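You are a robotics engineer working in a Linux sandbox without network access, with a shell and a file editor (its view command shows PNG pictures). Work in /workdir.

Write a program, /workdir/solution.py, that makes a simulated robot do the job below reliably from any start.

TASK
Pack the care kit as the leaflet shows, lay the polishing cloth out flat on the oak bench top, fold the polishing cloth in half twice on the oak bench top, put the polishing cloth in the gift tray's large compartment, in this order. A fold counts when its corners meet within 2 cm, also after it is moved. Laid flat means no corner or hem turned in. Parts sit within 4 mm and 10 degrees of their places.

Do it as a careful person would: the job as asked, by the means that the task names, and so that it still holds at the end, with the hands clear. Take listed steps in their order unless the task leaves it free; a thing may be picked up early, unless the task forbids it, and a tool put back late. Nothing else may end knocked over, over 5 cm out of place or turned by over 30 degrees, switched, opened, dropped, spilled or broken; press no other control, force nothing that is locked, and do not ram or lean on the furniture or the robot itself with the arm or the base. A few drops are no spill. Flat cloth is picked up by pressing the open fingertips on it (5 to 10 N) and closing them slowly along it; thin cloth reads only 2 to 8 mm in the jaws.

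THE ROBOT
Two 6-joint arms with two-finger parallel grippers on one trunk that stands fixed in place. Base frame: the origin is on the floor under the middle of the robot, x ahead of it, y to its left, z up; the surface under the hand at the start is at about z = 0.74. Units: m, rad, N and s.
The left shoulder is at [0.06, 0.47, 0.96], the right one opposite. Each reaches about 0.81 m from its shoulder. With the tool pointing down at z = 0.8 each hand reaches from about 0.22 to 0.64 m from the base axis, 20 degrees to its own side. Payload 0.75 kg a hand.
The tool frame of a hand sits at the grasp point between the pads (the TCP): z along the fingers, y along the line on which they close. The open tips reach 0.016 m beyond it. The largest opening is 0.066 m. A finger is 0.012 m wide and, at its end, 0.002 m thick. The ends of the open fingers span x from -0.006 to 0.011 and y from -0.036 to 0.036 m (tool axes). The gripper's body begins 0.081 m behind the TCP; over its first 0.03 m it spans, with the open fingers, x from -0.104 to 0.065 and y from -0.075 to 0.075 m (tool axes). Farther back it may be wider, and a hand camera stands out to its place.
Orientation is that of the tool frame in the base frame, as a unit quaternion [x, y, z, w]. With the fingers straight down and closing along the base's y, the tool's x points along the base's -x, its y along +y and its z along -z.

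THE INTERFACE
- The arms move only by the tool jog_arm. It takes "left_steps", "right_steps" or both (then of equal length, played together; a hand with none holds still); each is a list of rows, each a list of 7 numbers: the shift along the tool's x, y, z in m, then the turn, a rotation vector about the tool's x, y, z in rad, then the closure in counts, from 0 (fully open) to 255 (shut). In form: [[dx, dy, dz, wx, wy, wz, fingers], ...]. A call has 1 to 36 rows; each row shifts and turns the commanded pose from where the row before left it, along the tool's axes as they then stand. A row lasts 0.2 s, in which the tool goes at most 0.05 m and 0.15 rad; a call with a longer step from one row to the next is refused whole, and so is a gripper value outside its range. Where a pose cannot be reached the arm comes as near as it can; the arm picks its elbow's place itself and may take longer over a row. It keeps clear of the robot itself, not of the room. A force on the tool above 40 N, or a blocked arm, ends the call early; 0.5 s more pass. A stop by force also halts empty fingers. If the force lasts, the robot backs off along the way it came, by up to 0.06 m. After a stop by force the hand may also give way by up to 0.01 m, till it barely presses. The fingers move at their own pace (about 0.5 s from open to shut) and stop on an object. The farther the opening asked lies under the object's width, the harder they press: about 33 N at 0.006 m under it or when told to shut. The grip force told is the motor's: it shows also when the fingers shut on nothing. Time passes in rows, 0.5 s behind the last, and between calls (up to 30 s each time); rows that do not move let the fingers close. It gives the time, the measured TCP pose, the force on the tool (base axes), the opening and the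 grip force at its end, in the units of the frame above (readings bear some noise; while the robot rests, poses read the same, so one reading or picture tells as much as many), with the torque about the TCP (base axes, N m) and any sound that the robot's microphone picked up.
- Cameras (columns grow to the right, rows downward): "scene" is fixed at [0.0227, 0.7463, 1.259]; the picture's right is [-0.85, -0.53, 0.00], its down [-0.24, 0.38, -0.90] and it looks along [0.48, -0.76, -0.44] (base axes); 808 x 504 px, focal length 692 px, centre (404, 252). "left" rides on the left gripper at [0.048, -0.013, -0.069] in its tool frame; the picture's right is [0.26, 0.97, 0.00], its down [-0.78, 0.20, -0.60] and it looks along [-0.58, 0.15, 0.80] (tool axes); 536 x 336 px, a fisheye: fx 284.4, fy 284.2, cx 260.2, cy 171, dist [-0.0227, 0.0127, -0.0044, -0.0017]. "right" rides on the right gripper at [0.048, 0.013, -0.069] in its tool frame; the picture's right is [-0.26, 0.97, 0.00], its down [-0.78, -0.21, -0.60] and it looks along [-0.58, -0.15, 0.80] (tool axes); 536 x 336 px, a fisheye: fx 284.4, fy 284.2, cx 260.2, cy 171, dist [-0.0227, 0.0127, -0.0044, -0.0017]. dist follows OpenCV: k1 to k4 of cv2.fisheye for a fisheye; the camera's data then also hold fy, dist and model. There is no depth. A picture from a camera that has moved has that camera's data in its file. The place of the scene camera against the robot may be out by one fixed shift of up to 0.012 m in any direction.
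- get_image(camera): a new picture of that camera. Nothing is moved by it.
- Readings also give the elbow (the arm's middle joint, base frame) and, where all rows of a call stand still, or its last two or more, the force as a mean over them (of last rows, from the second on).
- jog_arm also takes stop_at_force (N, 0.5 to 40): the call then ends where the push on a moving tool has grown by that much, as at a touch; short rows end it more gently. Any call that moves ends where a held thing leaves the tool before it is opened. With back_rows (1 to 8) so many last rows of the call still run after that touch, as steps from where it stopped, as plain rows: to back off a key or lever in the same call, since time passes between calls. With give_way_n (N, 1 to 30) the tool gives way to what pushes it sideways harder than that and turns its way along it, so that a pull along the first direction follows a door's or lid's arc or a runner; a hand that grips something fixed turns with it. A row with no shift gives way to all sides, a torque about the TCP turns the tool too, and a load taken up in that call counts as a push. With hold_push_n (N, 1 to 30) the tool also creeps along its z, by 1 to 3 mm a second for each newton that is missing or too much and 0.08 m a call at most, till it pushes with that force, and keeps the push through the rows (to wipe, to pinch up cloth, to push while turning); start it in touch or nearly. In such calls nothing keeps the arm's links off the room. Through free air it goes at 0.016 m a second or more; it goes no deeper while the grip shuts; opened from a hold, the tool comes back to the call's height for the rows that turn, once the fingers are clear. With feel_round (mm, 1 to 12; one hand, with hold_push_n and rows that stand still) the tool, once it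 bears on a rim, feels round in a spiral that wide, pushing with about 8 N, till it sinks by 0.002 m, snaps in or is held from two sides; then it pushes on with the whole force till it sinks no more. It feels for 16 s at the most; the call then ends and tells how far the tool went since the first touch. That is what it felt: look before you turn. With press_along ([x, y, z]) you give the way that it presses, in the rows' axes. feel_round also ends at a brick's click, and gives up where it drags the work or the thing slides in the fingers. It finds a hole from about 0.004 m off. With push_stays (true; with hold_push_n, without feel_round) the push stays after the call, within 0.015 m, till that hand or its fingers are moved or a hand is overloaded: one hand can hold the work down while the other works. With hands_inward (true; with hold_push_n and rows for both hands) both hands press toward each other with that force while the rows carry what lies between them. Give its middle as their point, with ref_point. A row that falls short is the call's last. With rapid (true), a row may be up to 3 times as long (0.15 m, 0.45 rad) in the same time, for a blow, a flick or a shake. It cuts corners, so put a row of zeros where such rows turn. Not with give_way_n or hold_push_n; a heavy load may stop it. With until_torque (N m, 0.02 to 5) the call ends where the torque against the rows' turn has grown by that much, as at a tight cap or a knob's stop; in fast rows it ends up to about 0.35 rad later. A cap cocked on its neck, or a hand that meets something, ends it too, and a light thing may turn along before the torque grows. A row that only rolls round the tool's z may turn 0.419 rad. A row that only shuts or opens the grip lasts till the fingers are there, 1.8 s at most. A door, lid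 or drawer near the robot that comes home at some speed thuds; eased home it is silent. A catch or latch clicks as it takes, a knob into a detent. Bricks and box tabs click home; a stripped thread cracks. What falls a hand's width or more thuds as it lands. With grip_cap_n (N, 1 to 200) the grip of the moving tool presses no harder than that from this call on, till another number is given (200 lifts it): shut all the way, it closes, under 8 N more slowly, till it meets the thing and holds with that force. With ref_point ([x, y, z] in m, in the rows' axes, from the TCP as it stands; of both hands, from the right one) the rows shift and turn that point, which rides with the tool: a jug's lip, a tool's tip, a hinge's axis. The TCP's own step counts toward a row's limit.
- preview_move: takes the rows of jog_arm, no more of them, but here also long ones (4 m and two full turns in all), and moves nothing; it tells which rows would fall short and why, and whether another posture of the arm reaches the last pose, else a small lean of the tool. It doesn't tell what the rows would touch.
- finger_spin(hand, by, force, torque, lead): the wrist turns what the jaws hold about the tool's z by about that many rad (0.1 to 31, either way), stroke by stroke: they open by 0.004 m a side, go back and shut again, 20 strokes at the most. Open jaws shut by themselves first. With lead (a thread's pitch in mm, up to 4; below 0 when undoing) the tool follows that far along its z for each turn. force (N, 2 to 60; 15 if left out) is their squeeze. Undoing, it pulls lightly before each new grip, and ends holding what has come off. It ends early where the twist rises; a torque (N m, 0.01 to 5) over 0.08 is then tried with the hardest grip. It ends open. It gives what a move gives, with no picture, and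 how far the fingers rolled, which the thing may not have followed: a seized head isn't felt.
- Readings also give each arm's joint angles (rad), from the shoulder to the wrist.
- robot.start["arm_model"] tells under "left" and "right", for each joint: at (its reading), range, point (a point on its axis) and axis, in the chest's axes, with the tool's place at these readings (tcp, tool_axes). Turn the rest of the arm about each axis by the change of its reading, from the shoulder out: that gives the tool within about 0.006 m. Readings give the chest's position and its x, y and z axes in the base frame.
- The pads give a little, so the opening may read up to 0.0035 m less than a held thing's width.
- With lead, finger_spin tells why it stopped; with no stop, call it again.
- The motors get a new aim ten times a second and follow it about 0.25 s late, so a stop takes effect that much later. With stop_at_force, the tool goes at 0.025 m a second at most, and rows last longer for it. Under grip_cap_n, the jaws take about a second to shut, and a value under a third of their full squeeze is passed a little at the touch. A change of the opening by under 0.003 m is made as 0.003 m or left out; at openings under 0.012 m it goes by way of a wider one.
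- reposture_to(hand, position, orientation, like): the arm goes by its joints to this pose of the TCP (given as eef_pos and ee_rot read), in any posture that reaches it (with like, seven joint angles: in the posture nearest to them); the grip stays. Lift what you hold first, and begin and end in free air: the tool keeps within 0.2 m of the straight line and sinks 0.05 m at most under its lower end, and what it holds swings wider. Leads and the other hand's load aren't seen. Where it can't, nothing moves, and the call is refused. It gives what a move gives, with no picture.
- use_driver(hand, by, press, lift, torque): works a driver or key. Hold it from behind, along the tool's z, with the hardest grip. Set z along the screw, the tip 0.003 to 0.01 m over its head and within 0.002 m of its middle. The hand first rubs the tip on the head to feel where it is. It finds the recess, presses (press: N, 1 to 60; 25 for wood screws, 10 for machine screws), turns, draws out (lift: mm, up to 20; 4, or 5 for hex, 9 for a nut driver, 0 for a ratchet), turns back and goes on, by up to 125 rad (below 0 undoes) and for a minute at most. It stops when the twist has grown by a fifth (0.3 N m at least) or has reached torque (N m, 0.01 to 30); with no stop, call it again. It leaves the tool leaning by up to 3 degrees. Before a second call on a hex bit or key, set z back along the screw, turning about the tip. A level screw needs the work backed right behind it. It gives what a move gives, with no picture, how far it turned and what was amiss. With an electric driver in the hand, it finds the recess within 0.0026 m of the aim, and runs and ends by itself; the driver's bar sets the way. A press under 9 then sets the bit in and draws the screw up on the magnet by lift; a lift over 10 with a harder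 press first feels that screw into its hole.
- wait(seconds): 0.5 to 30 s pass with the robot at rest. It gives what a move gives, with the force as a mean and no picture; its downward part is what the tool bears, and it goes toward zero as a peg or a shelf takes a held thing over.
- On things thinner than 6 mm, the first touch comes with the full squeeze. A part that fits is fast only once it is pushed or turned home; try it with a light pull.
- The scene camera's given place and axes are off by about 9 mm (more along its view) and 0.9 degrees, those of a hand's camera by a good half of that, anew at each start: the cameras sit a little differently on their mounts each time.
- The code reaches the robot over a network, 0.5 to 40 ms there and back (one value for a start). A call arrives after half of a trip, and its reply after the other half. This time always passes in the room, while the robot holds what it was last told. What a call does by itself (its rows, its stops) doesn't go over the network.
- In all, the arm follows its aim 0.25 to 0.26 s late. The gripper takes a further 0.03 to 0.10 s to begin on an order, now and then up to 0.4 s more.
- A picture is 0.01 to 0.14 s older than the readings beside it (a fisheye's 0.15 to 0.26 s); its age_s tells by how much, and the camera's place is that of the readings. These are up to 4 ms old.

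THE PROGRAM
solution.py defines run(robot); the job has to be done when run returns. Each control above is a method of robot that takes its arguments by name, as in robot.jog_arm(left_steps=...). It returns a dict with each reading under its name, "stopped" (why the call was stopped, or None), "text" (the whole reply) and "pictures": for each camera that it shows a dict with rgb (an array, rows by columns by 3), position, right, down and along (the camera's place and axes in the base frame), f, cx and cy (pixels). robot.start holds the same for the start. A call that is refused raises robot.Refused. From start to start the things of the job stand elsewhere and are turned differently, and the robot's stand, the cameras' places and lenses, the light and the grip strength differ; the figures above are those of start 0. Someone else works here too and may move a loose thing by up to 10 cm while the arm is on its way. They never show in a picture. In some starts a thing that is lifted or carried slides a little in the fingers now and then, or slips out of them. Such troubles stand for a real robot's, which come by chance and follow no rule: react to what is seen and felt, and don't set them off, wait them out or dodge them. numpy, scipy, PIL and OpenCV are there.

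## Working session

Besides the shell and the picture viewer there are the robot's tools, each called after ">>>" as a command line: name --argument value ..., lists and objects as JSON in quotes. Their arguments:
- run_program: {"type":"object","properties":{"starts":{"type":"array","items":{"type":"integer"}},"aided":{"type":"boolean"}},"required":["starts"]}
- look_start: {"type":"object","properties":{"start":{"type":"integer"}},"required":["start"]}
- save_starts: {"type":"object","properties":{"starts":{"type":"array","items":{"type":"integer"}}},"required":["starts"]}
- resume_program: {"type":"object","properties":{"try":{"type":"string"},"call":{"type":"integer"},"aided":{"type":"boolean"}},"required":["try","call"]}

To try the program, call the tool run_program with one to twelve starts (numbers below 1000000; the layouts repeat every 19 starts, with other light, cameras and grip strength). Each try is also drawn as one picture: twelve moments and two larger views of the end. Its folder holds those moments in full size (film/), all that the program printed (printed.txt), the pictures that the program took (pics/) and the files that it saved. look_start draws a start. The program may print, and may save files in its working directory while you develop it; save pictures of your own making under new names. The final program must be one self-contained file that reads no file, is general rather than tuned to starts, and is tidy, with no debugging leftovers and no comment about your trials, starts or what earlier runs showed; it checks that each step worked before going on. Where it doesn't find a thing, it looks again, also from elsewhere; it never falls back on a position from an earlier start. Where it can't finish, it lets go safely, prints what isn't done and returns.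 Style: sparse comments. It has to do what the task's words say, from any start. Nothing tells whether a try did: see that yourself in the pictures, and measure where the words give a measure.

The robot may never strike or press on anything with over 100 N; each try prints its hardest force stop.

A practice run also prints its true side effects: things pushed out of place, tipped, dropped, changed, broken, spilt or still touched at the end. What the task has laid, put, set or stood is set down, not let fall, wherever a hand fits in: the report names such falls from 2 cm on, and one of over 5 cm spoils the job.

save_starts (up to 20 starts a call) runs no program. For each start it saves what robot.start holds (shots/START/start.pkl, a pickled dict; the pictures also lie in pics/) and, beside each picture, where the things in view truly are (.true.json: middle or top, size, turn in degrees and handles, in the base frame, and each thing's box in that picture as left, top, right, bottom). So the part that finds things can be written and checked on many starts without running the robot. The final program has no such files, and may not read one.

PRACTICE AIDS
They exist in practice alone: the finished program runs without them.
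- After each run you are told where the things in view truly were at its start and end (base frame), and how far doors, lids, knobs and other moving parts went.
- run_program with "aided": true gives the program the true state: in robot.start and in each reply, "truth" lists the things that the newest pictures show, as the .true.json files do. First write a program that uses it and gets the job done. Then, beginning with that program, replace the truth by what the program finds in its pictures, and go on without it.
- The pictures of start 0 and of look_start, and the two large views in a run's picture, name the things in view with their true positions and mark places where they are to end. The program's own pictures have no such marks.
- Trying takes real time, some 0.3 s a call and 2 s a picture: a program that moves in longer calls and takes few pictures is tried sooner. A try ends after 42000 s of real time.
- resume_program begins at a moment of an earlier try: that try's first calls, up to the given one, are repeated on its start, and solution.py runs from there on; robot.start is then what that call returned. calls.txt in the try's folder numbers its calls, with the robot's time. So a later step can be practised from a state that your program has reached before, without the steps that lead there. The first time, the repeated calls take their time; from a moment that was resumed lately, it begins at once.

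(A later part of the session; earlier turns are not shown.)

```bash
cd /workdir; cat src/m_folds.py src/n_job.py
```

```text
class Folder(Spreader):
    """Folds the flat cloth twice and lays it in the tray."""
    TWIST, SPAN = 0.2, 0.04

    def axes(self, outline):
        ahead = heading(outline.yaw())
        return ahead, np.cross(UP, ahead) * self.side

    def shift(self, outline, to, tail, slack=0.012):
        """Slides the folded cloth to a place and squares it there, its loose side toward `tail`."""
        for _ in range(4):
            by = round(wrap(bearing(tail) - bearing(self.tail) + outline.yaw()) / (math.pi / 2)) * math.pi / 2 - outline.yaw()
            if norm(to - outline.centre) < slack and abs(by) < 6.5 * slack:
                return outline
            self.turn(outline, to, by)
            outline = self.see(0.25)
        raise Trouble("the cloth does not slide to its place")

    def take_midline(self, outline):
        """Pinches both ends of the line that halves the cloth, a hand at each."""
        rig, helper, main, (ahead, out) = self.rig, self.helper, self.main, self.axes(outline)

        def place(arm):
            way = out if arm is main else -out
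            return outline.hem((outline.corner(ahead, way) + outline.corner(-ahead, way)) / 2, way) - 0.02 * way
        facing = self.side_by_side({arm: (place(arm), bearing(out) + self.side * self.TWIST) for arm in (helper, main)}, self.SPAN, 0.2)
        for arm in facing:
            self.recheck(arm, outline)
        rig.move({arm: [tip_pose(place(arm), h, R) for h in (0.05, 0.016)] for arm, R in facing.items()}, 0.08, opening=self.SPAN, trust=1)
        rig.move({arm: [tip_pose(place(arm), 0.003, R)] for arm, R in facing.items()}, 0.04, trust=0)
        self.press(main, [(main.aim(), self.SPAN)] * 4, 5)
        for arm in facing:
            self.gather(arm)
        self.lift(helper, main, rise=0.02, still=2)
        if not (self.holds(helper) and self.holds(main)):
            self.let_go(helper, main, opening=0.025)
            raise Trouble("the cloth cannot be pinched")

    def first_fold(self, outline):
        """Lets the cloth hang doubled from its middle line, and draws it onto the bench with the fold toward the tray."""
        self.take_midline(outline)
        holds = {arm: (at(arm.tips(), 0), arm.aim()[1]) for arm in self.rig.arms}
        middle, end = at(self.helper.tips() + self.main.tips(), 0) / 2, self.spot(0.155, 0.045)
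        start = end + 0.18 * self.out

        def pose(arm, place, height, share, lean=0.0):
            (tips, R), turn = holds[arm], rz(-share * (self.side * math.pi / 2 + outline.yaw()))
            R = rot(np.cross(self.out, UP) * lean) @ turn @ blend(R, downward(bearing(-R[:, 0])), share)
            return self.over(arm, place + turn @ (tips - middle), height, R)
        up = [(middle, 0.15, 0)] + [(middle + t * (start - middle), 0.16, t) for t in (0.25, 0.5, 0.75, 1)]
        down = [(start + t * (end - start), height, 1, lean) for t, height, lean in
                ((0, 0.135, 0), (0.17, 0.112, 0), (0.42, 0.072, 0.06), (0.67, 0.04, 0.18), (0.88, 0.022, 0.3), (1, 0.014, 0.3))]
        for marks, still in (([(middle, 0.09, 0)], 2), (up, 5), (down, 0)):
            self.rig.move({arm: [pose(arm, *mark) for mark in marks] for arm in holds}, 0.1, still=still)
        self.let_go(*holds, opening=0.025)
        self.last_seen, self.tail = end + 0.07 * self.out, self.out

    def take_fold(self, arm, outline, place, inward):
        """Slips one finger under a folded edge and shuts the jaws."""
        def pose(depth, height, opening=0.04):
            return finger_pose(edge + depth * inward, self.floor(edge) + height, R, opening)
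        R = downward(wrap(2 * bearing(inward) + math.pi) / 2, 0.6, bearing(inward))
        for bite in (0.008, 0.013, 0.018):
            self.hover(arm, outline.hem(place(), -inward), R, 0.04)
            self.recheck(arm, outline)
            edge = outline.hem(place(), -inward)
            if self.rig.hand_gap(pose(-0.014, 0.006), 0.04, ("bench",)) < 0:
                raise Trouble("the hand has no room at the cloth")
            self.rig.move({arm: [pose(-0.014, 0.04), pose(-0.014, 0.014)]}, 0.08, trust=1)
            self.rig.move({arm: [pose(-0.014, 0.001)]}, 0.04, trust=0)
            steps = [(-0.014, 0.04), *np.linspace((-0.014, 0.04), (bite, 0.04), 5),
                     *np.linspace((bite, 0.04), (bite + 0.004, 0), 8)] + [(bite + 0.004, 0)] * 2
            self.press(arm, [(pose(depth, 0.001, width), width) for depth, width in steps], 3)
            if self.holds(arm):
                return
            self.let_go(arm, opening=0.02)
        raise Trouble("the cloth cannot be taken by its fold")

    def take_corners(self, outline, entry):
        """Runs a finger under the strip's raised end and along it to the free corners, and shuts the jaws on both."""
        rig, arm, (ahead, out) = self.rig, self.main, self.axes(outline)
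        R = rot(np.cross(UP, out) * 0.45) @ downward(bearing(-out), 0.72, bearing(ahead))
        rig.go(arm, arm.solve(*finger_pose(outline.corner(-ahead, out), 0.05, R, 0.05)), 0.05, alone=False, still=1)
        outline.refresh(rig.look(arm))
        start, clamp = entry - 0.015 * ahead, outline.corner(-ahead, out) - 0.027 * out + 0.017 * ahead
        with contextlib.suppress(Stopped):
            rig.move({arm: [finger_pose(start, height, R, 0.05) for height in (0.025, 0.014)]}, 0.08, trust=1)
            rig.move({arm: [finger_pose(p, 0.007, R, 0.05) for p in (start, entry + 0.018 * ahead, clamp)]}, 0.04, still=1)
            rig.play({arm: self.rows(arm, [(finger_pose(clamp, 0.007, R, w), w) for w in np.r_[np.linspace(0.05, 0, 10), 0, 0]])})
        if not (self.holds(arm) and self.holds(self.helper)):
            rig.grip([arm], max(arm.opening, 0.02), 3)
            rig.move({arm: [(arm.aim()[0] - 0.05 * R[:, 2], R)]}, 0.05)

    def take_end(self, outline):
        """Takes the strip's near end, with one hand at the fold and one at the free corners."""
        rig, helper, (ahead, out) = self.rig, self.helper, self.axes(outline)
        rig.park(self.main)
        self.take_fold(helper, outline, lambda: outline.corner(-ahead, -out) + 0.014 * ahead, out)
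        hold, first, R = at(helper.tips(), 0), helper.aim()[1], downward(bearing(ahead), 0.9, bearing(out))
        rig.move({helper: [self.over(helper, hold + 0.005 * out, 0.044, R)]}, 0.08, still=1, trust=1)
        rig.move({helper: [self.over(helper, hold + 0.009 * out, 0.055, R)]}, 0.08, still=1)
        for _ in range(3):
            if self.holds(helper) and not self.holds(self.main):
                self.take_corners(outline, outline.hem(hold + 0.042 * out, -ahead))
        if not (self.holds(helper) and self.holds(self.main)):
            rig.move({helper: [self.over(helper, hold, 0.012, first)]}, 0.08)
            self.let_go(helper, opening=0.02)
            raise Trouble("the strip's end cannot be taken")

    def second_fold(self, outline):
        """Turns the strip's near end over onto its far one, which the lift draws into the reach of both hands."""
        outline = self.shift(outline, self.spot(0.475 - self.origin[0], 0.146), self.out)
        rig, helper, main, before, (ahead, out) = self.rig, self.helper, self.main, copy.copy(outline), self.axes(outline)
        corner, hem = before.corner(ahead, out), unit(before.corner(ahead, -out) - before.corner(ahead, out))
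        self.take_end(outline)
        goals = {helper: corner + (0.026 + min(0.093, norm(main.tips() - helper.tips()))) * hem, main: corner + 0.026 * hem}

        def facing(arm, share):
            def curve(*values):
                return np.interp(share, (0.1, 0.3, 0.5, 1), values)
            if arm is main:
                R = downward(bearing(-out), curve(0.7, 0.3, 0, -0.7), bearing(ahead))
                return rot(np.cross(UP, out) * curve(0.2, 0.15, 0.3, 0.3)) @ R
            R = downward(0, curve(0.9, 0.75, 0.55, 0.55), bearing(self.out))
            return rz(-0.3 * self.side * share) @ R @ rz(self.side * min(1.9, 2.5 * share))

        def raised(arm, far, height, share):
            top = goals[arm] + (max(self.front + 0.062, 0.29) - goals[arm][0]) * ahead
            return self.over(arm, arm.tips() + far * (top - arm.tips()), height, facing(arm, share))

        def swung(arm, turn):
            radius = 0.117 - 0.012 * math.sin(turn)
            place = moved(goals[arm] + (radius * math.cos(turn) - 0.14) * ahead)
            return self.over(arm, place, 0.013 + radius * math.sin(turn), facing(arm, 1 - turn / math.pi))
        rig.move({arm: [raised(arm, *mark) for mark in ((0.2, 0.053, 0.1), (0.7, 0.12, 0.3), (1, 0.175, 0.5))] for arm in goals}, 0.1, still=2)
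        for turns in ((1.5, 1.0), (0.65, 0.3, 0.0)):
            moved = before.slide([rig.look(arm) for arm in goals], ahead, 0.07, 0.23)
            rig.move({arm: [swung(arm, turn) for turn in turns] for arm in goals}, 0.1, still=1)
        rig.play({arm: self.rows(arm, [((p + (arm is main) * R[:, 1] * np.sign(R[2, 1]) * w / 2, R), w) for w in (0.009, 0.018)])
                  for arm in goals for p, R in [arm.aim()]}, trust=0)
        rig.move({arm: [(p + far * (1 if arm is main else 0.3) * ahead + rise * UP, R)
                        for far, rise in ((0.015, 0.004), (0.032, 0.012), (0.036, 0.06))]
                  for arm in goals for p, R in [arm.aim()]}, 0.05)
        self.last_seen, self.tail = moved(before.centre + 0.07 * ahead), unit(ahead + out)

    def stow(self, outline):
        """Turns the packet's last fold toward the tray, and draws it by that fold into the large compartment."""
        find_tray(self.rig, self.tray, self.main)
        if not self.floor(outline.centre - 0.04 * self.out):
            outline = self.shift(outline, self.spot(0.14, 0.23), self.out - self.AHEAD, 0.04)
        arm, (ahead, out) = self.main, self.axes(outline)
        self.take_fold(arm, outline, lambda: outline.centre - 0.07 * out, out)
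        middle, inward = at(self.tray.world([-0.034, 0, 0]), 0), -rz(self.tray.yaw) @ self.out
        start, first, last = at(arm.tips(), 0), arm.aim()[1], downward(self.tray.yaw)
        self.last_seen = middle = middle + (start - outline.centre) @ ahead * heading(self.tray.yaw)
        marks = [(start + 0.02 * inward, 0.04, 0.2)] + [
            (middle + far * inward, height, share) for far, height, share in ((-0.14, 0.065, 0.6), (-0.06, 0.065, 1), (0.028, 0.05, 1))
            if far > (start - middle) @ inward + 0.02] + [(middle + 0.058 * inward, 0.016, 1)]
        self.rig.move({arm: [self.over(arm, place, height, blend(first, last, t)) for place, height, t in marks]}, 0.1, trust=1)
        self.let_go(arm, opening=0.03, rise=0.09)

    def pat(self, outline):
        """Pats down the loose corners of the packet in the tray."""
        arm, (ahead, out) = self.main, self.axes(outline)
        corner, way = outline.corner(-ahead, out), unit(out - ahead)
        R = self.stance(arm, [corner - 0.016 * way], [bearing(way) + k * math.pi for k in (1, 0)], 0.006, 0.4, 0.014)
        self.hover(arm, corner - 0.026 * way, R, 0.006)
        self.rig.move({arm: [tip_pose(corner - 0.026 * way, 0.04, R)]}, 0.08, trust=1, still=1)
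        self.rig.move({arm: [tip_pose(corner - inset * way, h, R) for inset, h in ((0.018, 0.022), (0.016, 0.008))]}, 0.04, trust=0, still=10)
        self.lift(arm)

    def finish(self):
        """Looks at the cloth after each step and does what its shape calls for; an uneven fold is opened out again."""
        attempts, patted, self.last_seen = 0, False, self.see_basket().place
        for _ in range(16):
            try:
                outline, slack = attempts and self.see(0.25), 0.002 * (attempts - 1)
                if outline and outline.folded(2, slack + 0.012) and self.floor(outline.centre):
                    if self.tray.compartment_gap(outline.points) < 0:
                        self.stow(outline)
                    elif patted:
                        return
                    else:
                        patted = True
                        self.pat(outline)
                elif outline and outline.folded(2, slack):
                    self.stow(outline)
                elif outline and outline.folded(1, slack):
                    self.second_fold(outline)
                else:
                    attempts, patted = attempts + 1, False
                    self.first_fold(self.spread())
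            except Trouble:
                self.recover()
                if self.rig.clock > self.deadline:
                    raise
        raise Trouble("the cloth's folds do not come out even")


class Job:
    """The steps of the task."""

    def __init__(self, rig):
        self.rig, self.folder = rig, None
        self.tray, views = survey(rig)
        self.bench = Bench(views, self.tray)
        rig.room.update(self.bench.solids)
        self.basket = self.find_basket(views)
        rig.room["basket"] = self.basket.solids()
        self.side = 1 if self.basket.place[1] > self.tray.place[1] else -1
        self.packer = Packer(rig, self.tray, self.bench, rig.right if self.side > 0 else rig.left)
        self.packer.review(views)

    def find_basket(self, views):
        for ahead in (0.38, 0.32, 0.35):
            cloth = Outline(views[-12:], BENCH_Z + 0.02)
            basket = Basket.find(views, cloth.centre) if cloth.share >= 0.04 else None
            if basket:
                return basket
            views = sweep(self.rig, ahead)
        raise Trouble("the basket with the cloth was not found")

    def fold(self):
        self.folder = Folder(self.rig, self.tray, self.bench, self.basket, self.side)
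        self.folder.finish()

    def tidy(self):
        self.folder.move_basket(self.basket)

    def clear_hands(self):
            self.packer.free_hand()
            if self.folder:
                self.folder.recover()
        for arm in self.rig.arms:
            with contextlib.suppress(Trouble):
                self.rig.park(arm)


def run(robot):
    try:
        job = Job(Rig(robot))
    except Exception as error:
        print("Nothing is done:", error)
        return
    for name, step in (("packing the care kit", job.packer.pack), ("folding the cloth and putting it in the tray", job.fold),
                       ("putting the basket back", job.tidy), ("the last check of the care kit", job.packer.pack)):
        try:
            step()
        except Exception as error:
            print(f"Not done: {name} ({error})")
        job.clear_hands()
```

```bash
cd /workdir; cat src/l_folder.py
```

```text
class Hands:
    """The ways in which the hands take hold of cloth."""

    def __init__(self, rig):
        self.rig = rig

    def stances(self, arm, places, yaws, opening, give=0.0, floor=0.0, twist=0.0):
        """Orientations, the best first, with which both fingertips can stand on the bench at the places."""
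        options = [(0.5 * k + 1.5 * abs(turn) + abs(lean), yaw + turn, lean) for k, yaw in enumerate(yaws)
                   for turn in np.arange(-give, give + 0.01, 0.2) for lean in np.arange(-0.6, 0.91, 0.1)]
        for _, yaw, lean in sorted(options):
            R = downward(yaw, lean)
            poses = [tip_pose(place, floor + height, R @ rz(-k * twist)) for k, place in enumerate(places)
                     for height in (0.0, 0.03, 0.065)]
            joints = [arm.solve(*pose, 0.008) for pose in poses]
            if all(q is not None and q[4] > 0.12 for q in joints) and all(
                    self.rig.hand_gap(pose, opening, touch=("bench",)) > 0.007 for pose in poses):
                yield R

    def stance(self, *args, **options):
        for found in self.stances(*args, **options):
            return found
        raise Trouble("the hand has no room at the cloth")

    def side_by_side(self, holds, opening, give):
        """Brings both hands over their places, as upright and as near to their yaws as leaves room between them."""
        def options(arm):
            place, yaw = holds[arm]
            return [(norm(rotvec(downward(yaw).T @ R) * (1, 1, 2)) ** 2, R, [arm.solve(*tip_pose(place, h, R)) for h in (0, 0.065)])
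                    for R in self.stances(arm, [place], [yaw], opening, give)]
        first, second = holds
        for a, b in sorted(itertools.product(options(first), options(second)), key=lambda pair: pair[0][0] + pair[1][0]):
            if all(self.rig.apart(first, p, q) > 0.016 for p, q in itertools.product(a[2], b[2])):
                facing = {first: a[1], second: b[1]}
                self.rig.park(second)
                for arm, R in facing.items():
                    self.hover(arm, holds[arm][0], R, 0.05, alone=False)
                return facing
        raise Trouble("the hands have no room side by side")

    def hover(self, arm, place, R, opening=OPEN, floor=0.0, alone=True):
        self.rig.go(arm, arm.solve(*tip_pose(place, floor + 0.065, R)), opening, alone=alone, still=1)

    def touch(self, arm, place, R, opening, floor=0.0):
        self.rig.move({arm: [tip_pose(place, floor + h, R) for h in (0.05, 0.016)]}, 0.08, opening=opening, trust=1)
        self.rig.move({arm: [tip_pose(place, floor + 0.003, R)]}, 0.04, trust=0)

    def recheck(self, arm, outline):
        if not outline.refresh(self.rig.look(arm)):
            raise Trouble("the cloth has moved")

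    @staticmethod
    def rows(arm, steps):
        rows = [arm.row(q, opening) for pose, opening in steps for q in [arm.solve(*pose)] if q is not None]
        if not rows:
            raise Trouble("a pose is out of reach")
        return rows

    def press(self, arm, steps, force):
        """Runs steps of pose and opening while the fingertips bear on the bench."""
        self.rig.push(arm, self.rows(arm, steps), force)

    def gather(self, arm, drift=0 * UP, force=5):
        """Shuts the fingers along the bench, the one toward `drift` staying put."""
        (p, R), opening = arm.aim(), arm.opening
        widths = [opening] * 2 + list(np.linspace(opening, 0, 2 + round(opening / 0.0055))) + [0, 0]
        self.press(arm, [((p + drift * (opening - width) / 2, R), width) for width in widths], force)
        arm.opening = 0.0

    def pinch(self, arm, drift=0 * UP, force=5):
        """Gathers cloth between the fingers and tries the hold with a short lift."""
        self.gather(arm, drift, force)
        with contextlib.suppress(Stopped):
            self.lift(arm, rise=0.018, still=2)
            return self.holds(arm)
        return False

    @staticmethod
    def holds(arm):
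        return arm.opening == 0 and 0.0009 < arm.width < 0.025

    def let_go(self, *arms, opening=0.04, rise=0.07):
        self.rig.grip(arms, opening, 3)
        self.lift(*arms, rise=rise)

    def lift(self, *arms, rise=0.07, **options):
        poses = {arm: (arm.aim()[0] + rise * UP, arm.aim()[1]) for arm in arms}
        self.rig.move({arm: [(p, arm.leaning(p, R, 0.004))] for arm, (p, R) in poses.items()}, 0.12, **options)

    @staticmethod
    def over(arm, place, height, R):
        return tip_pose(place, height, arm.leaning(at(place, BENCH_Z + TIP + height), R))

    def smooth(self, arm, corner, way):
        """Brushes out over a corner that stands up or is turned in, and presses it down."""
        start, end = corner - 0.06 * way, corner - 0.014 * way
        R = self.stance(arm, [start, end], [bearing(way) + k * math.pi / 2 for k in (0, 2, 1, 3)], 0.012, 0.4)
        self.hover(arm, start, R, 0.012)
        self.rig.move({arm: [tip_pose(start, 0.018, R)]}, 0.08, trust=1)
        self.rig.move({arm: [tip_pose(start + t * (end - start), h, R) for t, h in ((0.1, 0.007), (1, 0.005))]}, 0.05, trust=0)
        self.press(arm, [(tip_pose(end, 0.002, R), 0.012)] * 4, 2)
        self.lift(arm)

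    def drag(self, arm, start, end, twist=0.0):
        """Slides the cloth with the fingertips pressed on it."""
        yaw = bearing(start - arm.chain.shoulder) - twist / 2
        R = self.stance(arm, [start, end], [yaw, yaw + math.pi / 2, yaw - math.pi / 2], 0.012, 0.4, twist=twist)
        self.hover(arm, start, R, 0.012)
        self.touch(arm, start, R, 0.012)
        shares = np.r_[0, np.linspace(0, 1, int(norm(end - start) / 0.012) + 3), 1]
        self.press(arm, [(tip_pose(start + t * (end - start), 0.003, R @ rz(-t * twist)), 0.012) for t in shares], 2)
        self.lift(arm)


class Spreader(Hands):
    """Takes the cloth from its basket and lays it out flat beside the tray."""
    AHEAD, PATIENCE = heading(0), 1200

    def __init__(self, rig, tray, bench, basket, side):
        super().__init__(rig)
        self.tray, self.basket, self.side, self.out = tray, basket, side, heading(side * math.pi / 2)
        self.main = rig.left if side > 0 else rig.right
        self.helper, self.wall, self.front = rig.other(self.main), side * bench.sides[side], bench.front
        self.origin = (max(bench.front, 0.24) + 0.008) * self.AHEAD + (tray.footprint() @ self.out[:2]).max() * self.out
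        self.home = self.last_seen = self.spot(0.148, 0.172)
        self.tail, self.deadline = -self.AHEAD, rig.clock + self.PATIENCE

    def spot(self, ahead, aside):
        """A place, measured from where the tray's side meets the bench's front edge."""
        return self.origin + ahead * self.AHEAD + aside * self.out

    def views(self, place, distance=0.4, ways=((0.0, 0.1),)):
        """Pictures of a place, slanted in those of the given ways that the arm can manage."""
        arm, ray, views = self.main, unit([-0.42, 0.05 * self.side, 0.9]), []
        for toward, slant in ways:
            with contextlib.suppress(Trouble):
                q = viewpoint(self.rig, arm, at(place, BENCH_Z), distance, toward, slant, 0.4 * (toward - self.side), ray)
                self.rig.go(arm, q, OPEN, still=1)
                views.append(self.rig.look(arm))
        return views or sweep(self.rig, 0.32)

    def floor(self, place):
        """The height of what the cloth lies on at a place."""
        return (Tray.FLOOR - BENCH_Z) * (self.tray.compartment_gap(place) > 0)

    def see(self, distance=0.4):
        self.rig.park(self.helper)
        ways, z = ((1.3, 0.45), (0, -0.1), (-1.3, 0.45)), BENCH_Z + 0.002 + self.floor(self.last_seen)
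        views = self.views(self.last_seen, distance, ways)
        outline = Outline(views, z)
        if outline.share < 0.04:
            outline = Outline(sweep(self.rig, 0.32), z)
            if outline.share >= 0.04:
                views = self.views(outline.centre, distance, ways)
                outline = Outline(views, z)
        for _ in range(3):
            if len(outline.hidden) > 10:
                views += self.views(outline.hidden[len(outline.hidden) // 2], distance)
                outline = Outline(views, z)
        if outline.share < 0.04:
            raise Trouble("the cloth is nowhere to be seen")
        self.last_seen = outline.centre
        return outline

    def see_basket(self):
        near, facing = self.basket.place, self.basket.yaw
        basket = Basket.find(self.views(near, 0.4, ((1.0, 0.45), (-0.5, 0.2))), near, facing)
        if basket is None:
            views = sweep(self.rig, 0.38)
            for ahead, aside in itertools.product((0.2, 0.42), (0.2, 0.42)):
                basket = basket or Basket.find(views, self.spot(ahead, aside), facing)
        if basket is None:
            raise Trouble("the basket is nowhere to be seen")
        self.basket, self.rig.room["basket"] = basket, basket.solids()
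        return basket

    def move_basket(self, goal):
        """Slides the basket by its near wall; turns it where there is room."""
        def hold(place, yaw):
            return self.over(arm, place - Basket.RIM.mean() * heading(yaw), 0.035, downward(yaw - self.side * math.pi / 2))
        arm = self.main
        for _ in range(5):
            basket = self.see_basket()
            if norm(basket.place - goal.place) < 0.015 and abs(basket.yaw - goal.yaw) < 0.12:
                return
            p, R = hold(basket.place, basket.yaw)
            self.rig.go(arm, arm.solve(p - 0.06 * R[:, 2], R), 0.03)
            self.rig.move({arm: [(p, R)]}, 0.08)
            self.rig.grip([arm], 0.0, 4)
            if self.holds(arm):
                path = []
                for t in np.linspace(0, 1, 7)[1:]:
                    step = Basket(basket.place + t * (goal.place - basket.place), basket.yaw + t * (goal.yaw - basket.yaw))
                    excess = (step.footprint() @ self.out[:2]).max() + 0.012 - self.wall
                    path.append(hold(step.place - (t < 1) * max(0.0, excess) * self.out, step.yaw))
                with contextlib.suppress(Stopped):
                    self.rig.move({arm: path}, 0.08)
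                yaw = bearing(-arm.pose()[1][:, 0]) + self.side * math.pi / 2
                self.basket = Basket(at(arm.tips(), 0) + Basket.RIM.mean() * heading(yaw), yaw)
                self.rig.room["basket"] = self.basket.solids()
            self.rig.grip([arm], 0.024, 3)
            self.lift(arm, rise=0.06)
        raise Trouble("the basket cannot be moved")

    def draw_out(self):
        """Pinches the cloth at the basket's wall and draws it over that wall, so that two corners trail behind."""
        arm, leave = self.main, -self.out
        self.move_basket(Basket(self.spot(0.19, 0.49), 0.0))
        middle, R = self.basket.place - 0.02 * self.AHEAD, downward(bearing(leave), 0.4)
        # The hand backs off as it comes down, or it would stub the corner that hangs below it.
        path = ((0.06, 0.13, 0.4), (0.135, 0.14, 0.4), (0.24, 0.11, 0.5), (0.405, 0.1, 0.65), (0.405, 0.08, 0.65),
                (0.385, 0.06, 0.65), (0.36, 0.035, 0.6))
        for depth in (0.06, 0.05, 0.04):
            self.hover(arm, middle + depth * leave, R, 0.04, 0.03)
            self.touch(arm, middle + depth * leave, R, 0.04, 0.007)
            if self.pinch(arm):
                self.last_seen, self.tail = middle + 0.3 * leave, -2 * leave
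                self.rig.move({arm: [self.over(arm, middle + far * leave, height, downward(bearing(leave), lean))
                                     for far, height, lean in path]}, 0.1)
                self.let_go(arm, rise=0.09)
                return self.see_basket()
            self.let_go(arm)
        raise Trouble("the cloth cannot be pinched in the basket")

    def turn(self, outline, to, by):
        """Slides and turns the cloth under the open fingertips."""
        arm, yaw = self.main, bearing(outline.centre - self.main.chain.shoulder) - by / 2
        self.hover(arm, outline.centre, downward(yaw))
        self.touch(arm, outline.centre, downward(yaw), OPEN)
        count = int(max(abs(by) / 0.09, norm(to - outline.centre) / 0.012)) + 3
        self.press(arm, [(tip_pose(outline.centre + t * (to - outline.centre), 0.003, downward(yaw + t * by)), OPEN)
                         for t in np.r_[0, np.linspace(0, 1, count), 1]], 3)
        self.lift(arm)
        self.last_seen, self.tail = to, rz(0.8 * by) @ self.tail

    def take_middle(self, place):
        """Pinches the cloth with both fingers on it, at a place or as near to it as there is room."""
        arm, yaw, floor = self.main, -self.side * math.pi / 2, self.floor(place)
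        for step, way in itertools.product((0.0, 0.015, 0.03), np.arange(4) * math.pi / 2):
            for R in self.stances(arm, [place + step * heading(way)], [yaw, 0.0], 0.04, 0.8, floor):
                self.hover(arm, place + step * heading(way), R, 0.04, 0.03)
                self.touch(arm, place + step * heading(way), R, 0.04, floor + 0.002)
                if self.pinch(arm):
                    return
                raise Trouble("the cloth cannot be pinched")
        raise Trouble("the hand has no room at the cloth")

    def make_way(self, poses):
        """Moves the helping hand, with its hold on the cloth, as little as leaves the other one room for some poses."""
        arm, rig, joints = self.helper, self.rig, [self.main.solve(*pose) for pose in poses]

        def clear(q):
            return min(rig.apart(arm, q, other) for other in joints) > 0.02 and norm(arm.pose(q)[0] - poses[0][0]) > 0.11
        if clear(arm.goal):
            return
        options = itertools.product(np.arange(0, 0.15, 0.02), (0.03, 0.05, 0.07, 0.1), (0.4, 0.7, 1.0))
        for aside, height, lean in sorted(options, key=lambda o: math.hypot(o[0], o[1]) + 0.02 * o[2]):
            R = rot(np.cross(self.out, UP) * lean) @ arm.upright()
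            path = [(arm.aim()[0] + 0.025 * UP, arm.aim()[1]), self.over(arm, arm.tips() - aside * self.out, height, R)]
            track = arm.track([(p, arm.leaning(p, R, 0.004)) for p, R in path], pieces=6)
            if track and clear(track[-1]) and all(q[4] > 0.1 and rig.arm_gap(arm, q) > 0.015 for q in track[5:]):
                return rig.follow({arm: track}, 0.1)
        raise Trouble("the hands have no room side by side")

    def take_hem(self, arm, outline, place, inward, yaw, least=0.022, alone=True):
        """Pinches a hem with one finger on the cloth and one beside it; `place()` finds the spot in the outline."""
        def middle():
            return outline.hem(place(), -inward) + (bite - opening / 2) * inward
        for bite in least + np.array([0, 0.002, 0.005, 0.009, 0.014]):
            opening = bite + 0.007
            R = rot(np.cross(inward, UP) * 0.03) @ self.stance(arm, [middle()], [yaw], opening, 0.2)
            if not alone:
                self.make_way([tip_pose(middle(), height, R) for height in (0.0, 0.03, 0.065)])
            self.hover(arm, middle(), R, 0.05, alone=alone)
            if not outline.refresh(self.rig.look(arm)) and alone:
                raise Trouble("the cloth has moved")
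            self.touch(arm, middle(), R, opening)
            if self.pinch(arm, inward):
                return
            self.let_go(arm, opening=0.02, rise=0.03)
        raise Trouble("the cloth's hem cannot be pinched")

    def trail(self):
        """Lets the cloth hang from one hand and draws it out along the bench, away from the robot."""
        arm, start, end = self.main, self.spot(0.04, 0.12), self.spot(0.34, 0.22)
        here, R = arm.tips(), downward(bearing(end - start) - self.side * math.pi / 2)
        self.rig.move({arm: [self.over(arm, here, 0.2, arm.aim()[1]), self.over(arm, here, 0.42, arm.upright())]}, 0.18)
        self.rig.follow({arm: [arm.solve(*self.over(arm, start, 0.4, R))]}, 0.15, still=3)
        self.rig.move({arm: [self.over(arm, start + (end - start) * share, height, R)
                             for share, height in ((0, 0.28), (0.75, 0.06), (1, 0.035), (1, 0.012))]}, 0.15)
        self.let_go(arm)
        self.last_seen, self.tail = end + 0.14 * unit(start - end), unit(start - end)

    def lay(self, width):
        """Lets the cloth hang between both hands and draws it onto the bench toward the robot."""
        a, b = (at(arm.tips(), 0) for arm in (self.helper, self.main))
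        reach = max(x for x in np.arange(0, 0.33, 0.005) if norm(self.spot(x, 0.07) - at(self.helper.chain.shoulder, 0)) < 0.745)
        far, near = self.spot(reach, 0.07 + width / 2), self.spot(max(-0.025, reach - 0.3), 0.09 + width / 2)
        turn, up, down = wrap(bearing(self.out) - bearing(b - a)), {}, {}
        for arm, sign in ((self.helper, -1), (self.main, 1)):
            def pose(place, height, share=1.0, lean=0.0):
                spin = np.clip(turn, arm.goal[5] - 2.4, arm.goal[5] + 2.4)
                R = rot(np.cross(UP, sign * unit(b - a)) * 0.2) @ arm.upright()
                return self.over(arm, place, height, ry(lean) @ rz(share * spin) @ blend(arm.aim()[1], R, min(1.0, 2 * share)))
            up[arm] = []
            for t in np.linspace(0, 1, 6):
                half = sign * (t * width + (1 - t) * max(norm(b - a), 0.16)) / 2 * heading(bearing(b - a) + t * turn)
                middle = a + unit(b - a) * max(norm(b - a), 0.16) / 2
                up[arm].append(pose((1 - t) * middle + t * (far - 0.1 * self.AHEAD) + half, min(0.32, 0.1 + 0.7 * t), t))
            up[arm].append(pose(far + half, 0.3))
            down[arm] = [pose(far + (near - far) * share + half, height, 1, 0.2 * lean) for share, height, lean in
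                         ((0, 0.255, 0), (0.36, 0.15, 0), (0.72, 0.05, 0.7), (1, 0.03, 1), (1, 0.01, 1))]
        self.rig.move(up, 0.15, still=3)
        self.rig.move(down, 0.15)
        self.let_go(*down, opening=0.03)
        self.last_seen, self.tail = near + 0.12 * self.AHEAD, -self.AHEAD
        outline = self.see()
        self.tow(outline, outline.centre + (self.spot(0.36, 0) - outline.extreme(self.AHEAD)) @ self.AHEAD * self.AHEAD, -outline.yaw())

    def tow(self, outline, to, by=0.0):
        """Slides the cloth's middle to a place, pulling where the cloth swings round by about the angle wanted."""
        way, length = unit(to - outline.centre), norm(to - outline.centre)
        arms = outline.inside(0.035) - outline.centre
        arms = arms[arms @ way > 0.45 * (arms @ way).max()]
        radii, before = np.linalg.norm(arms, axis=1), np.arctan2(np.cross(way, arms)[:, 2], arms @ way)
        turns = 2 * np.arctan(np.tan(before / 2) * np.exp(-length * radii / (radii ** 2 + 0.013 * outline.share))) - before
        best = np.argmin(np.abs(turns - by) - 1.5 * arms @ way)
        self.drag(self.main, outline.centre + arms[best], to + rz(turns[best]) @ arms[best], turns[best])
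        self.last_seen, self.tail = to, rz(turns[best]) @ self.tail

    def clear_place(self, outline, to, by=0.0):
        """The nearest place for the cloth's middle that keeps it on the bench and off the tray when turned."""
        points = to + np.vstack([(outline.points - outline.centre) @ rz(t * by).T for t in (0.5, 0.75, 1)]) - self.origin
        return to + max(0.0, 0.002 - (points @ self.AHEAD).min()) * self.AHEAD + max(0.0, 0.02 - (points @ self.out).min()) * self.out

    def unroll(self, outline):
        """Draws the cloth away from where it falls short, which rolls out what is tucked under it."""
        ahead, aside = outline.shortfall()[1] @ np.column_stack([self.AHEAD, self.out])
        legs = [self.spot(0.185 - 0.04 * np.sign(ahead), 0.41), self.home + 0.005 * self.AHEAD]
        if aside > 0:
            legs = [self.spot(0.185 + 0.03 * np.sign(ahead), 0.41), self.spot(0.195 - 0.03 * np.sign(ahead), 0.19)]
        self.tow(outline, legs[0], -outline.yaw())
        outline = self.see()
        self.tow(outline, self.clear_place(outline, legs[1], -outline.yaw()), -outline.yaw())

    def grips(self, outline):
        """The two corners, the helping hand's first, that most likely end one hem; None if there are no such."""
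        def chance(pair):
            return pair[0].chance(self.tail) * pair[1].chance(self.tail) * (1 + outline.is_hem(*pair))
        pair = max((p for p in itertools.combinations(outline.corners, 2)
                    if 0.08 < norm(p[0].place - p[1].place) < 0.295 and chance(p) > 0.3), key=chance, default=None)
        return pair[::-1] if pair and np.cross(pair[0].spoke, pair[1].spoke)[2] * self.side > 0 else pair

    def open_out(self, outline):
        """Hangs the cloth from the best hold that its outline offers, and lays it down again."""
        for k in range(8):
            pair = self.grips(outline)
            if pair is None:
                break
            first, second = pair
            self.tail = 2 * unit(first.spoke + second.spoke)
            ahead, aside = (first.place - self.origin) @ np.column_stack([self.AHEAD, self.out])
            by = wrap(bearing(self.out + 0.25 * self.AHEAD) - bearing(second.place - first.place))
            if 0.005 < ahead < 0.11 + 0.01 * k and 0.015 < aside < 0.085 + 0.01 * k and abs(by) < 0.45:
                return self.lay(self.take_pair(outline, first, second))
            by *= abs(by) > 0.35
            if outline.share > 0.62 and by:
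                there = self.spot(0.19, 0.4 if (outline.centre - self.origin) @ self.out < 0.3 else 0.19)
                self.tow(outline, self.clear_place(outline, there, np.clip(by, -0.7, 0.7)), by)
            else:
                self.turn(outline, self.clear_place(outline, self.spot(0.05, 0.06) - rz(by) @ first.spoke, by), 1.1 * by)
            outline = self.see()
        place, inward = outline.straight_edge(sorted(outline.corners, key=lambda c: -c.chance(self.tail))[:2])
        self.take_hem(self.main, outline, lambda: place, inward, wrap(2 * bearing(inward) + math.pi) / 2, least=0.031)
        return self.trail()

    def take_pair(self, outline, first, second):
        """Takes a hem at both its corners; gives how far apart the hands may go."""
        width = np.clip(norm(second.place - first.place) + 0.015, 0.23, 0.268) if outline.is_hem(first, second) else 0.268
        for arm, corner, other in ((self.helper, first, second), (self.main, second, first)):
            toward, inset = unit(other.place - corner.place), 0.02 if corner.angle > 1.25 else 0.028
            along = unit(max(corner.legs, key=lambda leg: leg @ toward) + 0.4 * toward)
            inward = np.cross(along, UP) * np.sign(np.cross(along, UP) @ sum(corner.legs))
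            place = functools.partial(outline.beside, corner, inset * along)
            self.take_hem(arm, outline, place, inward, bearing(along), alone=arm is self.helper)
            width -= inset
        return width

    def spread(self):
        """Works the cloth until it lies flat, squarely in front of both hands."""
        parked, unrolled, smoothed, failures = Basket(self.spot(0.47, 0.45), 0.0), 0.0, 0, 0
        while self.rig.clock < self.deadline:
            outline = self.see()
            try:
                if outline.covers(self.basket.place) or outline.overlap(self.basket) > 0.5:
                    self.draw_out()
                elif failures % 3 == 2 or max(outline.overlap(self.basket), outline.overlap(self.tray)) > 0.02:
                    self.take_middle((outline.extreme(heading(failures)) + outline.centre) / 2)
                    self.trail()
                elif norm(self.basket.place - parked.place) > 0.05:
                    self.move_basket(parked)
                elif (outline.extreme(-self.AHEAD) - self.origin) @ self.AHEAD < -0.004:
                    self.tow(outline, self.clear_place(outline, self.home) + 0.015 * self.AHEAD)
                elif outline.share > 0.88 and outline.curled() and smoothed < 2 - outline.flat():
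                    smoothed += 1
                    for corner in outline.curled():
                        self.smooth(self.main, corner, unit(corner - outline.centre))
                elif outline.flat():
                    if norm(self.home - outline.centre - 0.12 * self.side * outline.yaw() * self.AHEAD) < 0.014 and abs(outline.yaw()) < 0.1:
                        return outline
                    if abs(outline.yaw()) > 0.3:
                        self.unroll(outline)
                    else:
                        (self.tow if norm(self.home - outline.centre) > 0.04 else self.turn)(outline, self.home, -outline.yaw())
                elif outline.share > max(0.65, unrolled + 0.02):
                    unrolled, smoothed = outline.share, min(smoothed, 1)
                    self.unroll(outline)
                else:
                    unrolled, smoothed = 0.0, 0
                    self.open_out(outline)
                failures = 0
            except Trouble:
                failures += 1
                self.recover()
        raise Trouble("the cloth does not lie flat")

    def recover(self):
        """Sets down whatever of the cloth the hands hold and raises them."""
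        for arm in (self.helper, self.main):
            with contextlib.suppress(Trouble):
                holders = [a for a in self.rig.arms if self.holds(a)]
                if holders == [arm] and arm.tips()[2] > BENCH_Z + 0.025:
                    self.rig.park(self.rig.other(arm))
                    self.trail() if arm is self.main else self.rig.move(
                        {arm: [self.over(arm, self.spot(0.13, 0.09), height, arm.upright())
                               for height in (max(0.06, arm.tips()[2] - BENCH_Z - 0.05), 0.012)]}, 0.12)
            with contextlib.suppress(Trouble):
                if arm.opening == 0 or arm.tips()[2] < BENCH_Z + 0.05:
                    self.let_go(arm, opening=0.03)
```

```bash
cd /workdir; cat src/c_arm.py src/d_rig.py
```

```text
class Trouble(Exception):
    """A step cannot go on as planned."""


def shell(low, high, step=0.014):
    """Points on the edges of a box and on its face toward the fingertips."""
    axes = [np.linspace(a, b, math.ceil((b - a) / step) + 1) for a, b in zip(low, high)]
    points = np.array(list(itertools.product(*axes)))
    outer = np.isclose(points, low) | np.isclose(points, high)
    return points[(outer.sum(1) >= 2) | np.isclose(points[:, 2], high[2])]


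HAND_BODY = np.vstack([shell((-0.022, -0.075, -0.108), (0.024, 0.075, -0.081)),
                       shell((-0.104, -0.022, -0.138), (-0.06, 0.022, -0.101)),
                       shell((0.035, -0.025, -0.1), (0.065, 0.025, -0.073)),
                       shell((-0.022, -0.03, -0.2), (0.022, 0.03, -0.125), 0.03)])
HAND_BALLS = np.array([[-0.08, 0, -0.118], [-0.04, 0, -0.12], [0.045, 0, -0.085], [0, 0, -0.135], [0, 0, -0.17]]
                      + [[0, y, z] for z in (-0.095, -0.055) for y in (-0.055, -0.02, 0.02, 0.055)]
                      + [[0, -0.02, -0.012], [0, 0.02, -0.012]])
BALL_RADII = np.array([0.035] * 21 + [0.027] * 4 + [0.02] * 2)
TIPS = np.array([0.0035, 0.0, TIP])


@functools.lru_cache(maxsize=None)
def finger_points(width):
    depths = (0, 0.006, 0.012, 0.02, 0.028, 0.036, 0.045, 0.055, 0.065, 0.075)
    return np.vstack([finger_section(width, side, d) for side in (-1, 1) for d in depths])


def tip_pose(xy, height, R):
    """The tool's pose with its fingertips at a height over a place on the bench."""
    return at(xy, BENCH_Z + height + 0.005 * abs(R[2, 0])) - R @ TIPS, R


def finger_pose(xy, height, R, opening):
    """The pose of a leaning tool with the lower of its fingertips at a height over a place."""
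    return tip_pose(xy, height, R)[0] + R[:, 1] * np.sign(R[2, 1]) * opening / 2, R


class Arm:
    """One arm and its camera. `errors` holds joint offsets, joint sag, and the camera's shift and turn."""
    SPREAD = np.array([0.03, 0.015, 0.015, 0.06, 0.03, 0.02] + [0.002, 0.002, 0.002] + [0.005] * 3 + [0.006] * 3)
    LAG = np.array([0.002, 0.019, 0.006, 0.0015, 0.003, 0.001])

    def __init__(self, start, side):
        self.side = side
        self.chain = Chain(start["arm_model"][side], np.array(start["chest position"]))
        self.outward = math.copysign(1.0, self.chain.shoulder[1])
        self.errors = np.zeros(len(self.SPREAD))
        self.read(start)
        self.rest()
        self.opening, self.load = OPEN, np.zeros((0, 3))
        picture, (p, R) = start["pictures"][side], self.chain.pose(self.q)
        axes = np.column_stack([picture[k] for k in ("right", "down", "along")])
        self.nominal_mount = R.T @ (picture["position"] - p), Rotation.from_matrix(R.T @ axes).as_matrix()
        self.lens, self.gains = Lens(picture), np.ones(3, np.float32)

    def read(self, reply):
        q = self.chain.joints(reply[self.side + "_joint angles"])
        miss = np.array(reply[self.side + "_eef_pos"]) - self.chain.pose(q)[0]
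        J = self.chain.jacobian(q)[:3]
        self.q = q + J.T @ np.linalg.solve(J @ J.T + 0.01 * np.eye(3), miss)
        self.width = reply[self.side + "_width"]
        self.force = np.array(reply[self.side + "_ft_force"])

    def rest(self):
        """Takes the measured pose as the commanded one."""
        self.goal, self.lead, self.command = self.q.copy(), np.zeros(6), self.chain.pose(self.q)

    def astray(self):
        (p, R), (wanted, facing) = self.pose(), self.aim()
        return norm(p - wanted) > 0.045 or norm(rotvec(R.T @ facing)) > 0.2

    def offsets(self, q, errors):
        bend = np.array([0, math.sin(q[1] + self.chain.crook), math.sin(q[1] + q[2]) - 1, math.sin(q[3]), 0, 0])
        return errors[:6] + bend * np.r_[0, errors[6:9], 0, 0]

    def pose(self, q=None, errors=None):
        q = self.q if q is None else q
        return self.chain.pose(q + self.offsets(q, self.errors if errors is None else errors))

    def aim(self):
        return self.pose(self.goal)

    def solve(self, p, R, slack=0.0):
        q = self.chain.solve(p, R, slack)
        return None if q is None else q - self.offsets(q, self.errors)

    def leaning(self, p, R, slack=0.012):
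        """R, leant away from the shoulder as little as brings the place p into reach."""
        axis = unit(np.cross(at(p - self.chain.shoulder, 0), UP))
        for lean in np.arange(0, 1.3, 0.02):
            leant = rot(axis * lean) @ R
            if self.chain.solve(p, leant, slack) is not None:
                return leant
        return R

    def track(self, poses, q=None, pieces=12):
        """Joint angles along straight lines through the poses, or None where the arm cannot follow."""
        q, track = self.goal if q is None else q, []
        p0, R0 = self.pose(q)
        for p, R in poses:
            turn = rotvec(R0.T @ R)
            for t in np.arange(1, pieces + 1) / pieces:
                before, q = q, self.solve(p0 + t * (p - p0), R0 @ rot(turn * t))
                if q is None or np.abs(q - before).max() > 1.2:
                    return None
                track.append(q)
            p0, R0 = p, R
        return track

    def tips(self):
        p, R = self.pose()
        return p + R @ TIPS

    def upright(self, share=1.0):
        """The tool's orientation with a share of its lean taken out."""
        R = self.aim()[1]
        return blend(R, swing(R[:, 2], -UP) @ R, share)

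    def balls(self, q):
        """The middles of balls that cover the arm and the hand."""
        points, _, p, R = self.chain.links(q + self.offsets(q, self.errors))
        return np.vstack([np.linspace(points[1], points[2], 6)[2:], np.linspace(points[2], points[3], 9)[1:],
                          p + HAND_BALLS @ R.T])

    def mount(self, errors=None):
        e = self.errors if errors is None else errors
        return self.nominal_mount[0] + e[9:12], rot(e[12:15]) @ self.nominal_mount[1]

    def camera(self, q, errors=None):
        (p, R), (m, M) = self.pose(q, errors), self.mount(errors)
        return p + R @ m, R @ M

    def clear_pixels(self, width):
        """The part of the hand camera's picture that its own fingers leave free."""
        clear = (self.lens.grid[..., 2] > 0.5).astype(np.uint8)
        clear[[0, -1]] = clear[:, [0, -1]] = 0
        m, M = self.mount()
        for side in (-1, 1):
            tip, middle, back = (finger_section(width, side, d) for d in (0.0, 0.046, 0.075))
            bulge = np.array([[0, 0, 0], [0, side * 0.014, 0]] * 2)
            for solid in (np.vstack([tip, middle]), np.vstack([middle + bulge, back + bulge * 0.3])):
                t = np.linspace(0, 1, 6)[:, None, None, None]
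                points = (solid[:, None] * t + solid[None] * (1 - t)).reshape(-1, 3)
                hull = cv2.convexHull(np.round(self.lens.pixels((points - m) @ M)).astype(np.int32))
                cv2.fillConvexPoly(clear, hull, 0)
        return cv2.erode(clear, disc(2))

    def facing(self, target, distance, R, ray=(-0.3, 0.0, 0.95)):
        """The tool's place from which its camera has the target ahead of the fingertips."""
        return np.asarray(target, float) - R @ (unit(ray) * distance + self.mount()[0])

    def row(self, q, opening):
        """The jog row to joint angles q; it leads each joint by what its friction holds back."""
        change = np.clip(self.lead + 10 * (q - self.goal), -self.LAG, self.LAG) - self.lead
        p0, R0 = self.command
        for share in (1.0, 0.5, 0.2, 0.0):
            p1, R1 = self.chain.pose(q + self.lead + share * change)
            if norm(p1 - p0) < 0.049:
                break
        shift, turn = R0.T @ (p1 - p0), rotvec(R0.T @ R1)
        shift, turn = shift / max(1.0, norm(shift) / 0.0495), turn / max(1.0, norm(turn) / 0.148)
        self.goal, self.lead, self.opening = q, self.lead + share * change, opening
        self.command = p0 + R0 @ shift, R0 @ rot(turn)
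        return [*map(float, shift), *map(float, turn), round(255 * (1 - opening / OPEN))]


class Stopped(Trouble):
    """The robot ended a move early."""


class Rig:
    """Both arms and the cameras."""

    def __init__(self, robot):
        self.robot, self.clock = robot, robot.start["clock"]
        self.left, self.right = self.arms = Arm(robot.start, "left"), Arm(robot.start, "right")
        self.scene_lens = Lens(robot.start["pictures"]["scene"])
        self.room = {"bench": [Solid((0.7, 0, BENCH_Z - 0.1), np.eye(3), (0.6, 1.0, 0.1))],
                     "trunk": [Solid((0, 0, 0.7), np.eye(3), (0.178, 0.6, 0.135))]}

    def other(self, arm):
        return self.right if arm is self.left else self.left

    def look(self, arm=None):
        name = arm.side if arm else "scene"
        return View(self.robot.get_image(camera=name)["pictures"][name], arm.lens if arm else self.scene_lens, arm)

    def play(self, rows, trust=0.5, **options):
        """Runs jog rows; `trust` is how much of the miss at the end is put down to the commanded pose."""
        count = len(next(iter(rows.values())))
        for i in range(0, count, 36):
            try:
                reply = self.robot.jog_arm(**{a.side + "_steps": r[i:i + 36] for a, r in rows.items()}, **options)
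            except self.robot.Refused as refusal:
                reply = dict(self.robot.wait(seconds=0.5), stopped=str(refusal))
            self.clock = reply["clock"]
            for arm in self.arms:
                arm.read(reply)
            astray = i + 36 >= count and trust and any(arm.astray() for arm in rows)
            if reply["stopped"] or astray:
                for arm in rows:
                    arm.rest()
                raise Stopped(reply["stopped"] or "an arm has not got to its goal")
        for arm in rows:
            arm.command = arm.chain.pose(arm.goal + arm.lead + trust * (arm.q - arm.goal))

    def follow(self, tracks, speed=0.2, opening=None, still=0, **options):
        """Moves along tracks of joint angles, of one length for both arms, at a limited pace."""
        tracks = {a: np.vstack([a.goal] + list(t)) for a, t in tracks.items()}
        cost = 1e-6
        for arm, track in tracks.items():
            poses = [arm.chain.pose(q) for q in track]
            cost = np.maximum(cost, [max(norm(b[0] - a[0]) / min(0.2 * speed, 0.042), norm(rotvec(a[1].T @ b[1])) / 0.12)
                                     for a, b in zip(poses, poses[1:])])
            cost = np.maximum(cost, np.abs(np.diff(track, axis=0)).max(1) / 0.14)
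        clock = np.r_[0, np.cumsum(cost)]
        times = np.linspace(0, clock[-1], math.ceil(clock[-1]) + 1)[1:]
        if clock[-1] > 2 and speed > 0.05:
            times = np.r_[0.3 * times[0], times[:-1], clock[-1] - 0.3 * times[0], clock[-1]]
        rows = {}
        for arm, track in tracks.items():
            steps = np.column_stack([np.interp(times, clock, column) for column in track.T])
            width = arm.opening if opening is None else opening
            rows[arm] = [arm.row(q, width) for q in list(steps) + [steps[-1]] * still]
        self.play(rows, **options)

    def move(self, paths, speed=0.2, **options):
        """Moves tools in straight lines through lists of poses."""
        tracks = {arm: arm.track(poses) for arm, poses in paths.items()}
        if any(track is None for track in tracks.values()):
            raise Trouble("a pose is out of reach")
        self.follow(tracks, speed, **options)

    def home_in(self, arm, pose, point):
        """Comes down to a pose until a point of the tool reads true; friction then acts alike on the way on down."""
        p, R = pose
        q, back = arm.solve(p, R), arm.solve(p + 0.008 * UP, R)
        if q is None or back is None:
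            raise Trouble("a pose is out of reach")
        back += 0.004 * np.sign(back - q)
        for _ in range(4):
            self.play({arm: [arm.row(k, arm.opening) for k in (back, back, (back + q) / 2, q, q)]}, trust=0.6)
            place, facing = arm.pose()
            if norm((place + facing @ point - p - R @ point) * (1, 1, 0.25)) < 0.0011:
                return

    def push(self, arm, rows, force, **options):
        """Runs rows while the tool bears down with a force."""
        with contextlib.suppress(Stopped):
            self.play({arm: rows}, trust=0, hold_push_n=force, press_along=(-arm.aim()[1][2]).tolist(), **options)
            arm.goal = arm.q.copy()
            p, R = arm.chain.pose(arm.q + arm.lead)
            arm.command = p - 0.003 * UP, R

    def grip(self, arms, opening, rows=1, **options):
        steps = {a: [a.row(a.goal, w) for w in np.linspace(a.opening, opening, rows + 1)[1:]] for a in arms}
        self.play(steps, trust=0.0, **options)

    def gap(self, points, ignore=()):
        """The least distance from points to the known things in the room."""
        return min(solid.gaps(points).min() for name, solids in self.room.items() if name not in ignore
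                   for solid in solids)

    def hand_gap(self, pose, opening, ignore=(), touch=()):
        """The room round a hand at a pose; its fingers alone may touch the things named in `touch`."""
        p, R = pose
        return min(self.gap(p + finger_points(round(opening, 3)) @ R.T, (*ignore, *touch)),
                   self.gap(p + HAND_BODY @ R.T, ignore) - 0.003)

    def arm_gap(self, arm, q, opening=None):
        (p, R), opening = arm.pose(q), arm.opening if opening is None else opening
        points = np.vstack([finger_points(round(opening, 3)), HAND_BODY, arm.load])
        return min(self.gap(p + points @ R.T), self.gap(arm.balls(q)[3:12]) - 0.03)

    def apart(self, arm, q, other_q=None):
        other = self.other(arm)
        offsets = arm.balls(q)[:, None] - other.balls(other.goal if other_q is None else other_q)
        return float((np.linalg.norm(offsets, axis=-1) - BALL_RADII - BALL_RADII[:, None]).min())

    def route(self, arm, q, opening):
        """Joint angles by which the arm gets to q clear of the room and the other arm, or None."""
        def raised(q, z, pull):
            p, R = arm.pose(q)
            p = at(p - pull * unit(at(p - arm.chain.shoulder, 0)), max(z, p[2]))
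            lifted = arm.solve(p, arm.leaning(p, R))
            return q if lifted is None or np.abs(lifted - q).max() > 1.2 else lifted

        def clear(way):
            track = np.vstack([np.linspace(a, b, int(np.abs((b - a) * [1, 1, 1, 0.4, 0.4, 0.2]).max() / 0.04) + 2)[1:]
                               for a, b in zip(way, way[1:])])
            for k in track:
                p = arm.pose(k)[0]
                need = min([0.018] + [gap - 0.003 + 0.1 * max(0.0, norm(p - place) - 0.04) for place, gap in ends])
                if self.arm_gap(arm, k, opening) < need or self.apart(arm, k) < between:
                    return None
            return track
        ends = [(arm.pose(k)[0], self.arm_gap(arm, k, opening)) for k in (arm.goal, q)]
        between = min(0.015, self.apart(arm, arm.goal) - 0.003)
        for z, pull in ((0, 0), (0.84, 0), (0.87, 0), (0.9, 0), (0.93, 0), (0.96, 0.06), (0.87, 0.15), (1.05, 0.04), (1.05, 0.15)):
            track = clear([arm.goal, raised(arm.goal, z, pull), raised(q, z, pull), q] if z else [arm.goal, q])
            if track is not None:
                return track
        return None

    def go(self, arm, q, opening=None, speed=0.2, alone=True, **options):
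        """Takes an arm through free air to joint angles q; if it works alone, the other one makes way."""
        if q is None:
            raise Trouble("a pose is out of reach")
        widest = max(arm.opening, opening or 0.0, arm.width)
        track = self.route(arm, q, widest)
        if track is None and alone:
            self.park(self.other(arm))
            track = self.route(arm, q, widest)
        if track is None:
            raise Trouble(f"there is no free way for the {arm.side} arm")
        self.follow({arm: track}, speed, opening, **options)

    def park(self, arm):
        q = arm.solve(arm.chain.shoulder + [0.27, -0.05 * arm.outward, 0.07], downward(0))
        if np.abs(q - arm.goal).max() > 0.1:
            self.go(arm, q, alone=False)
```

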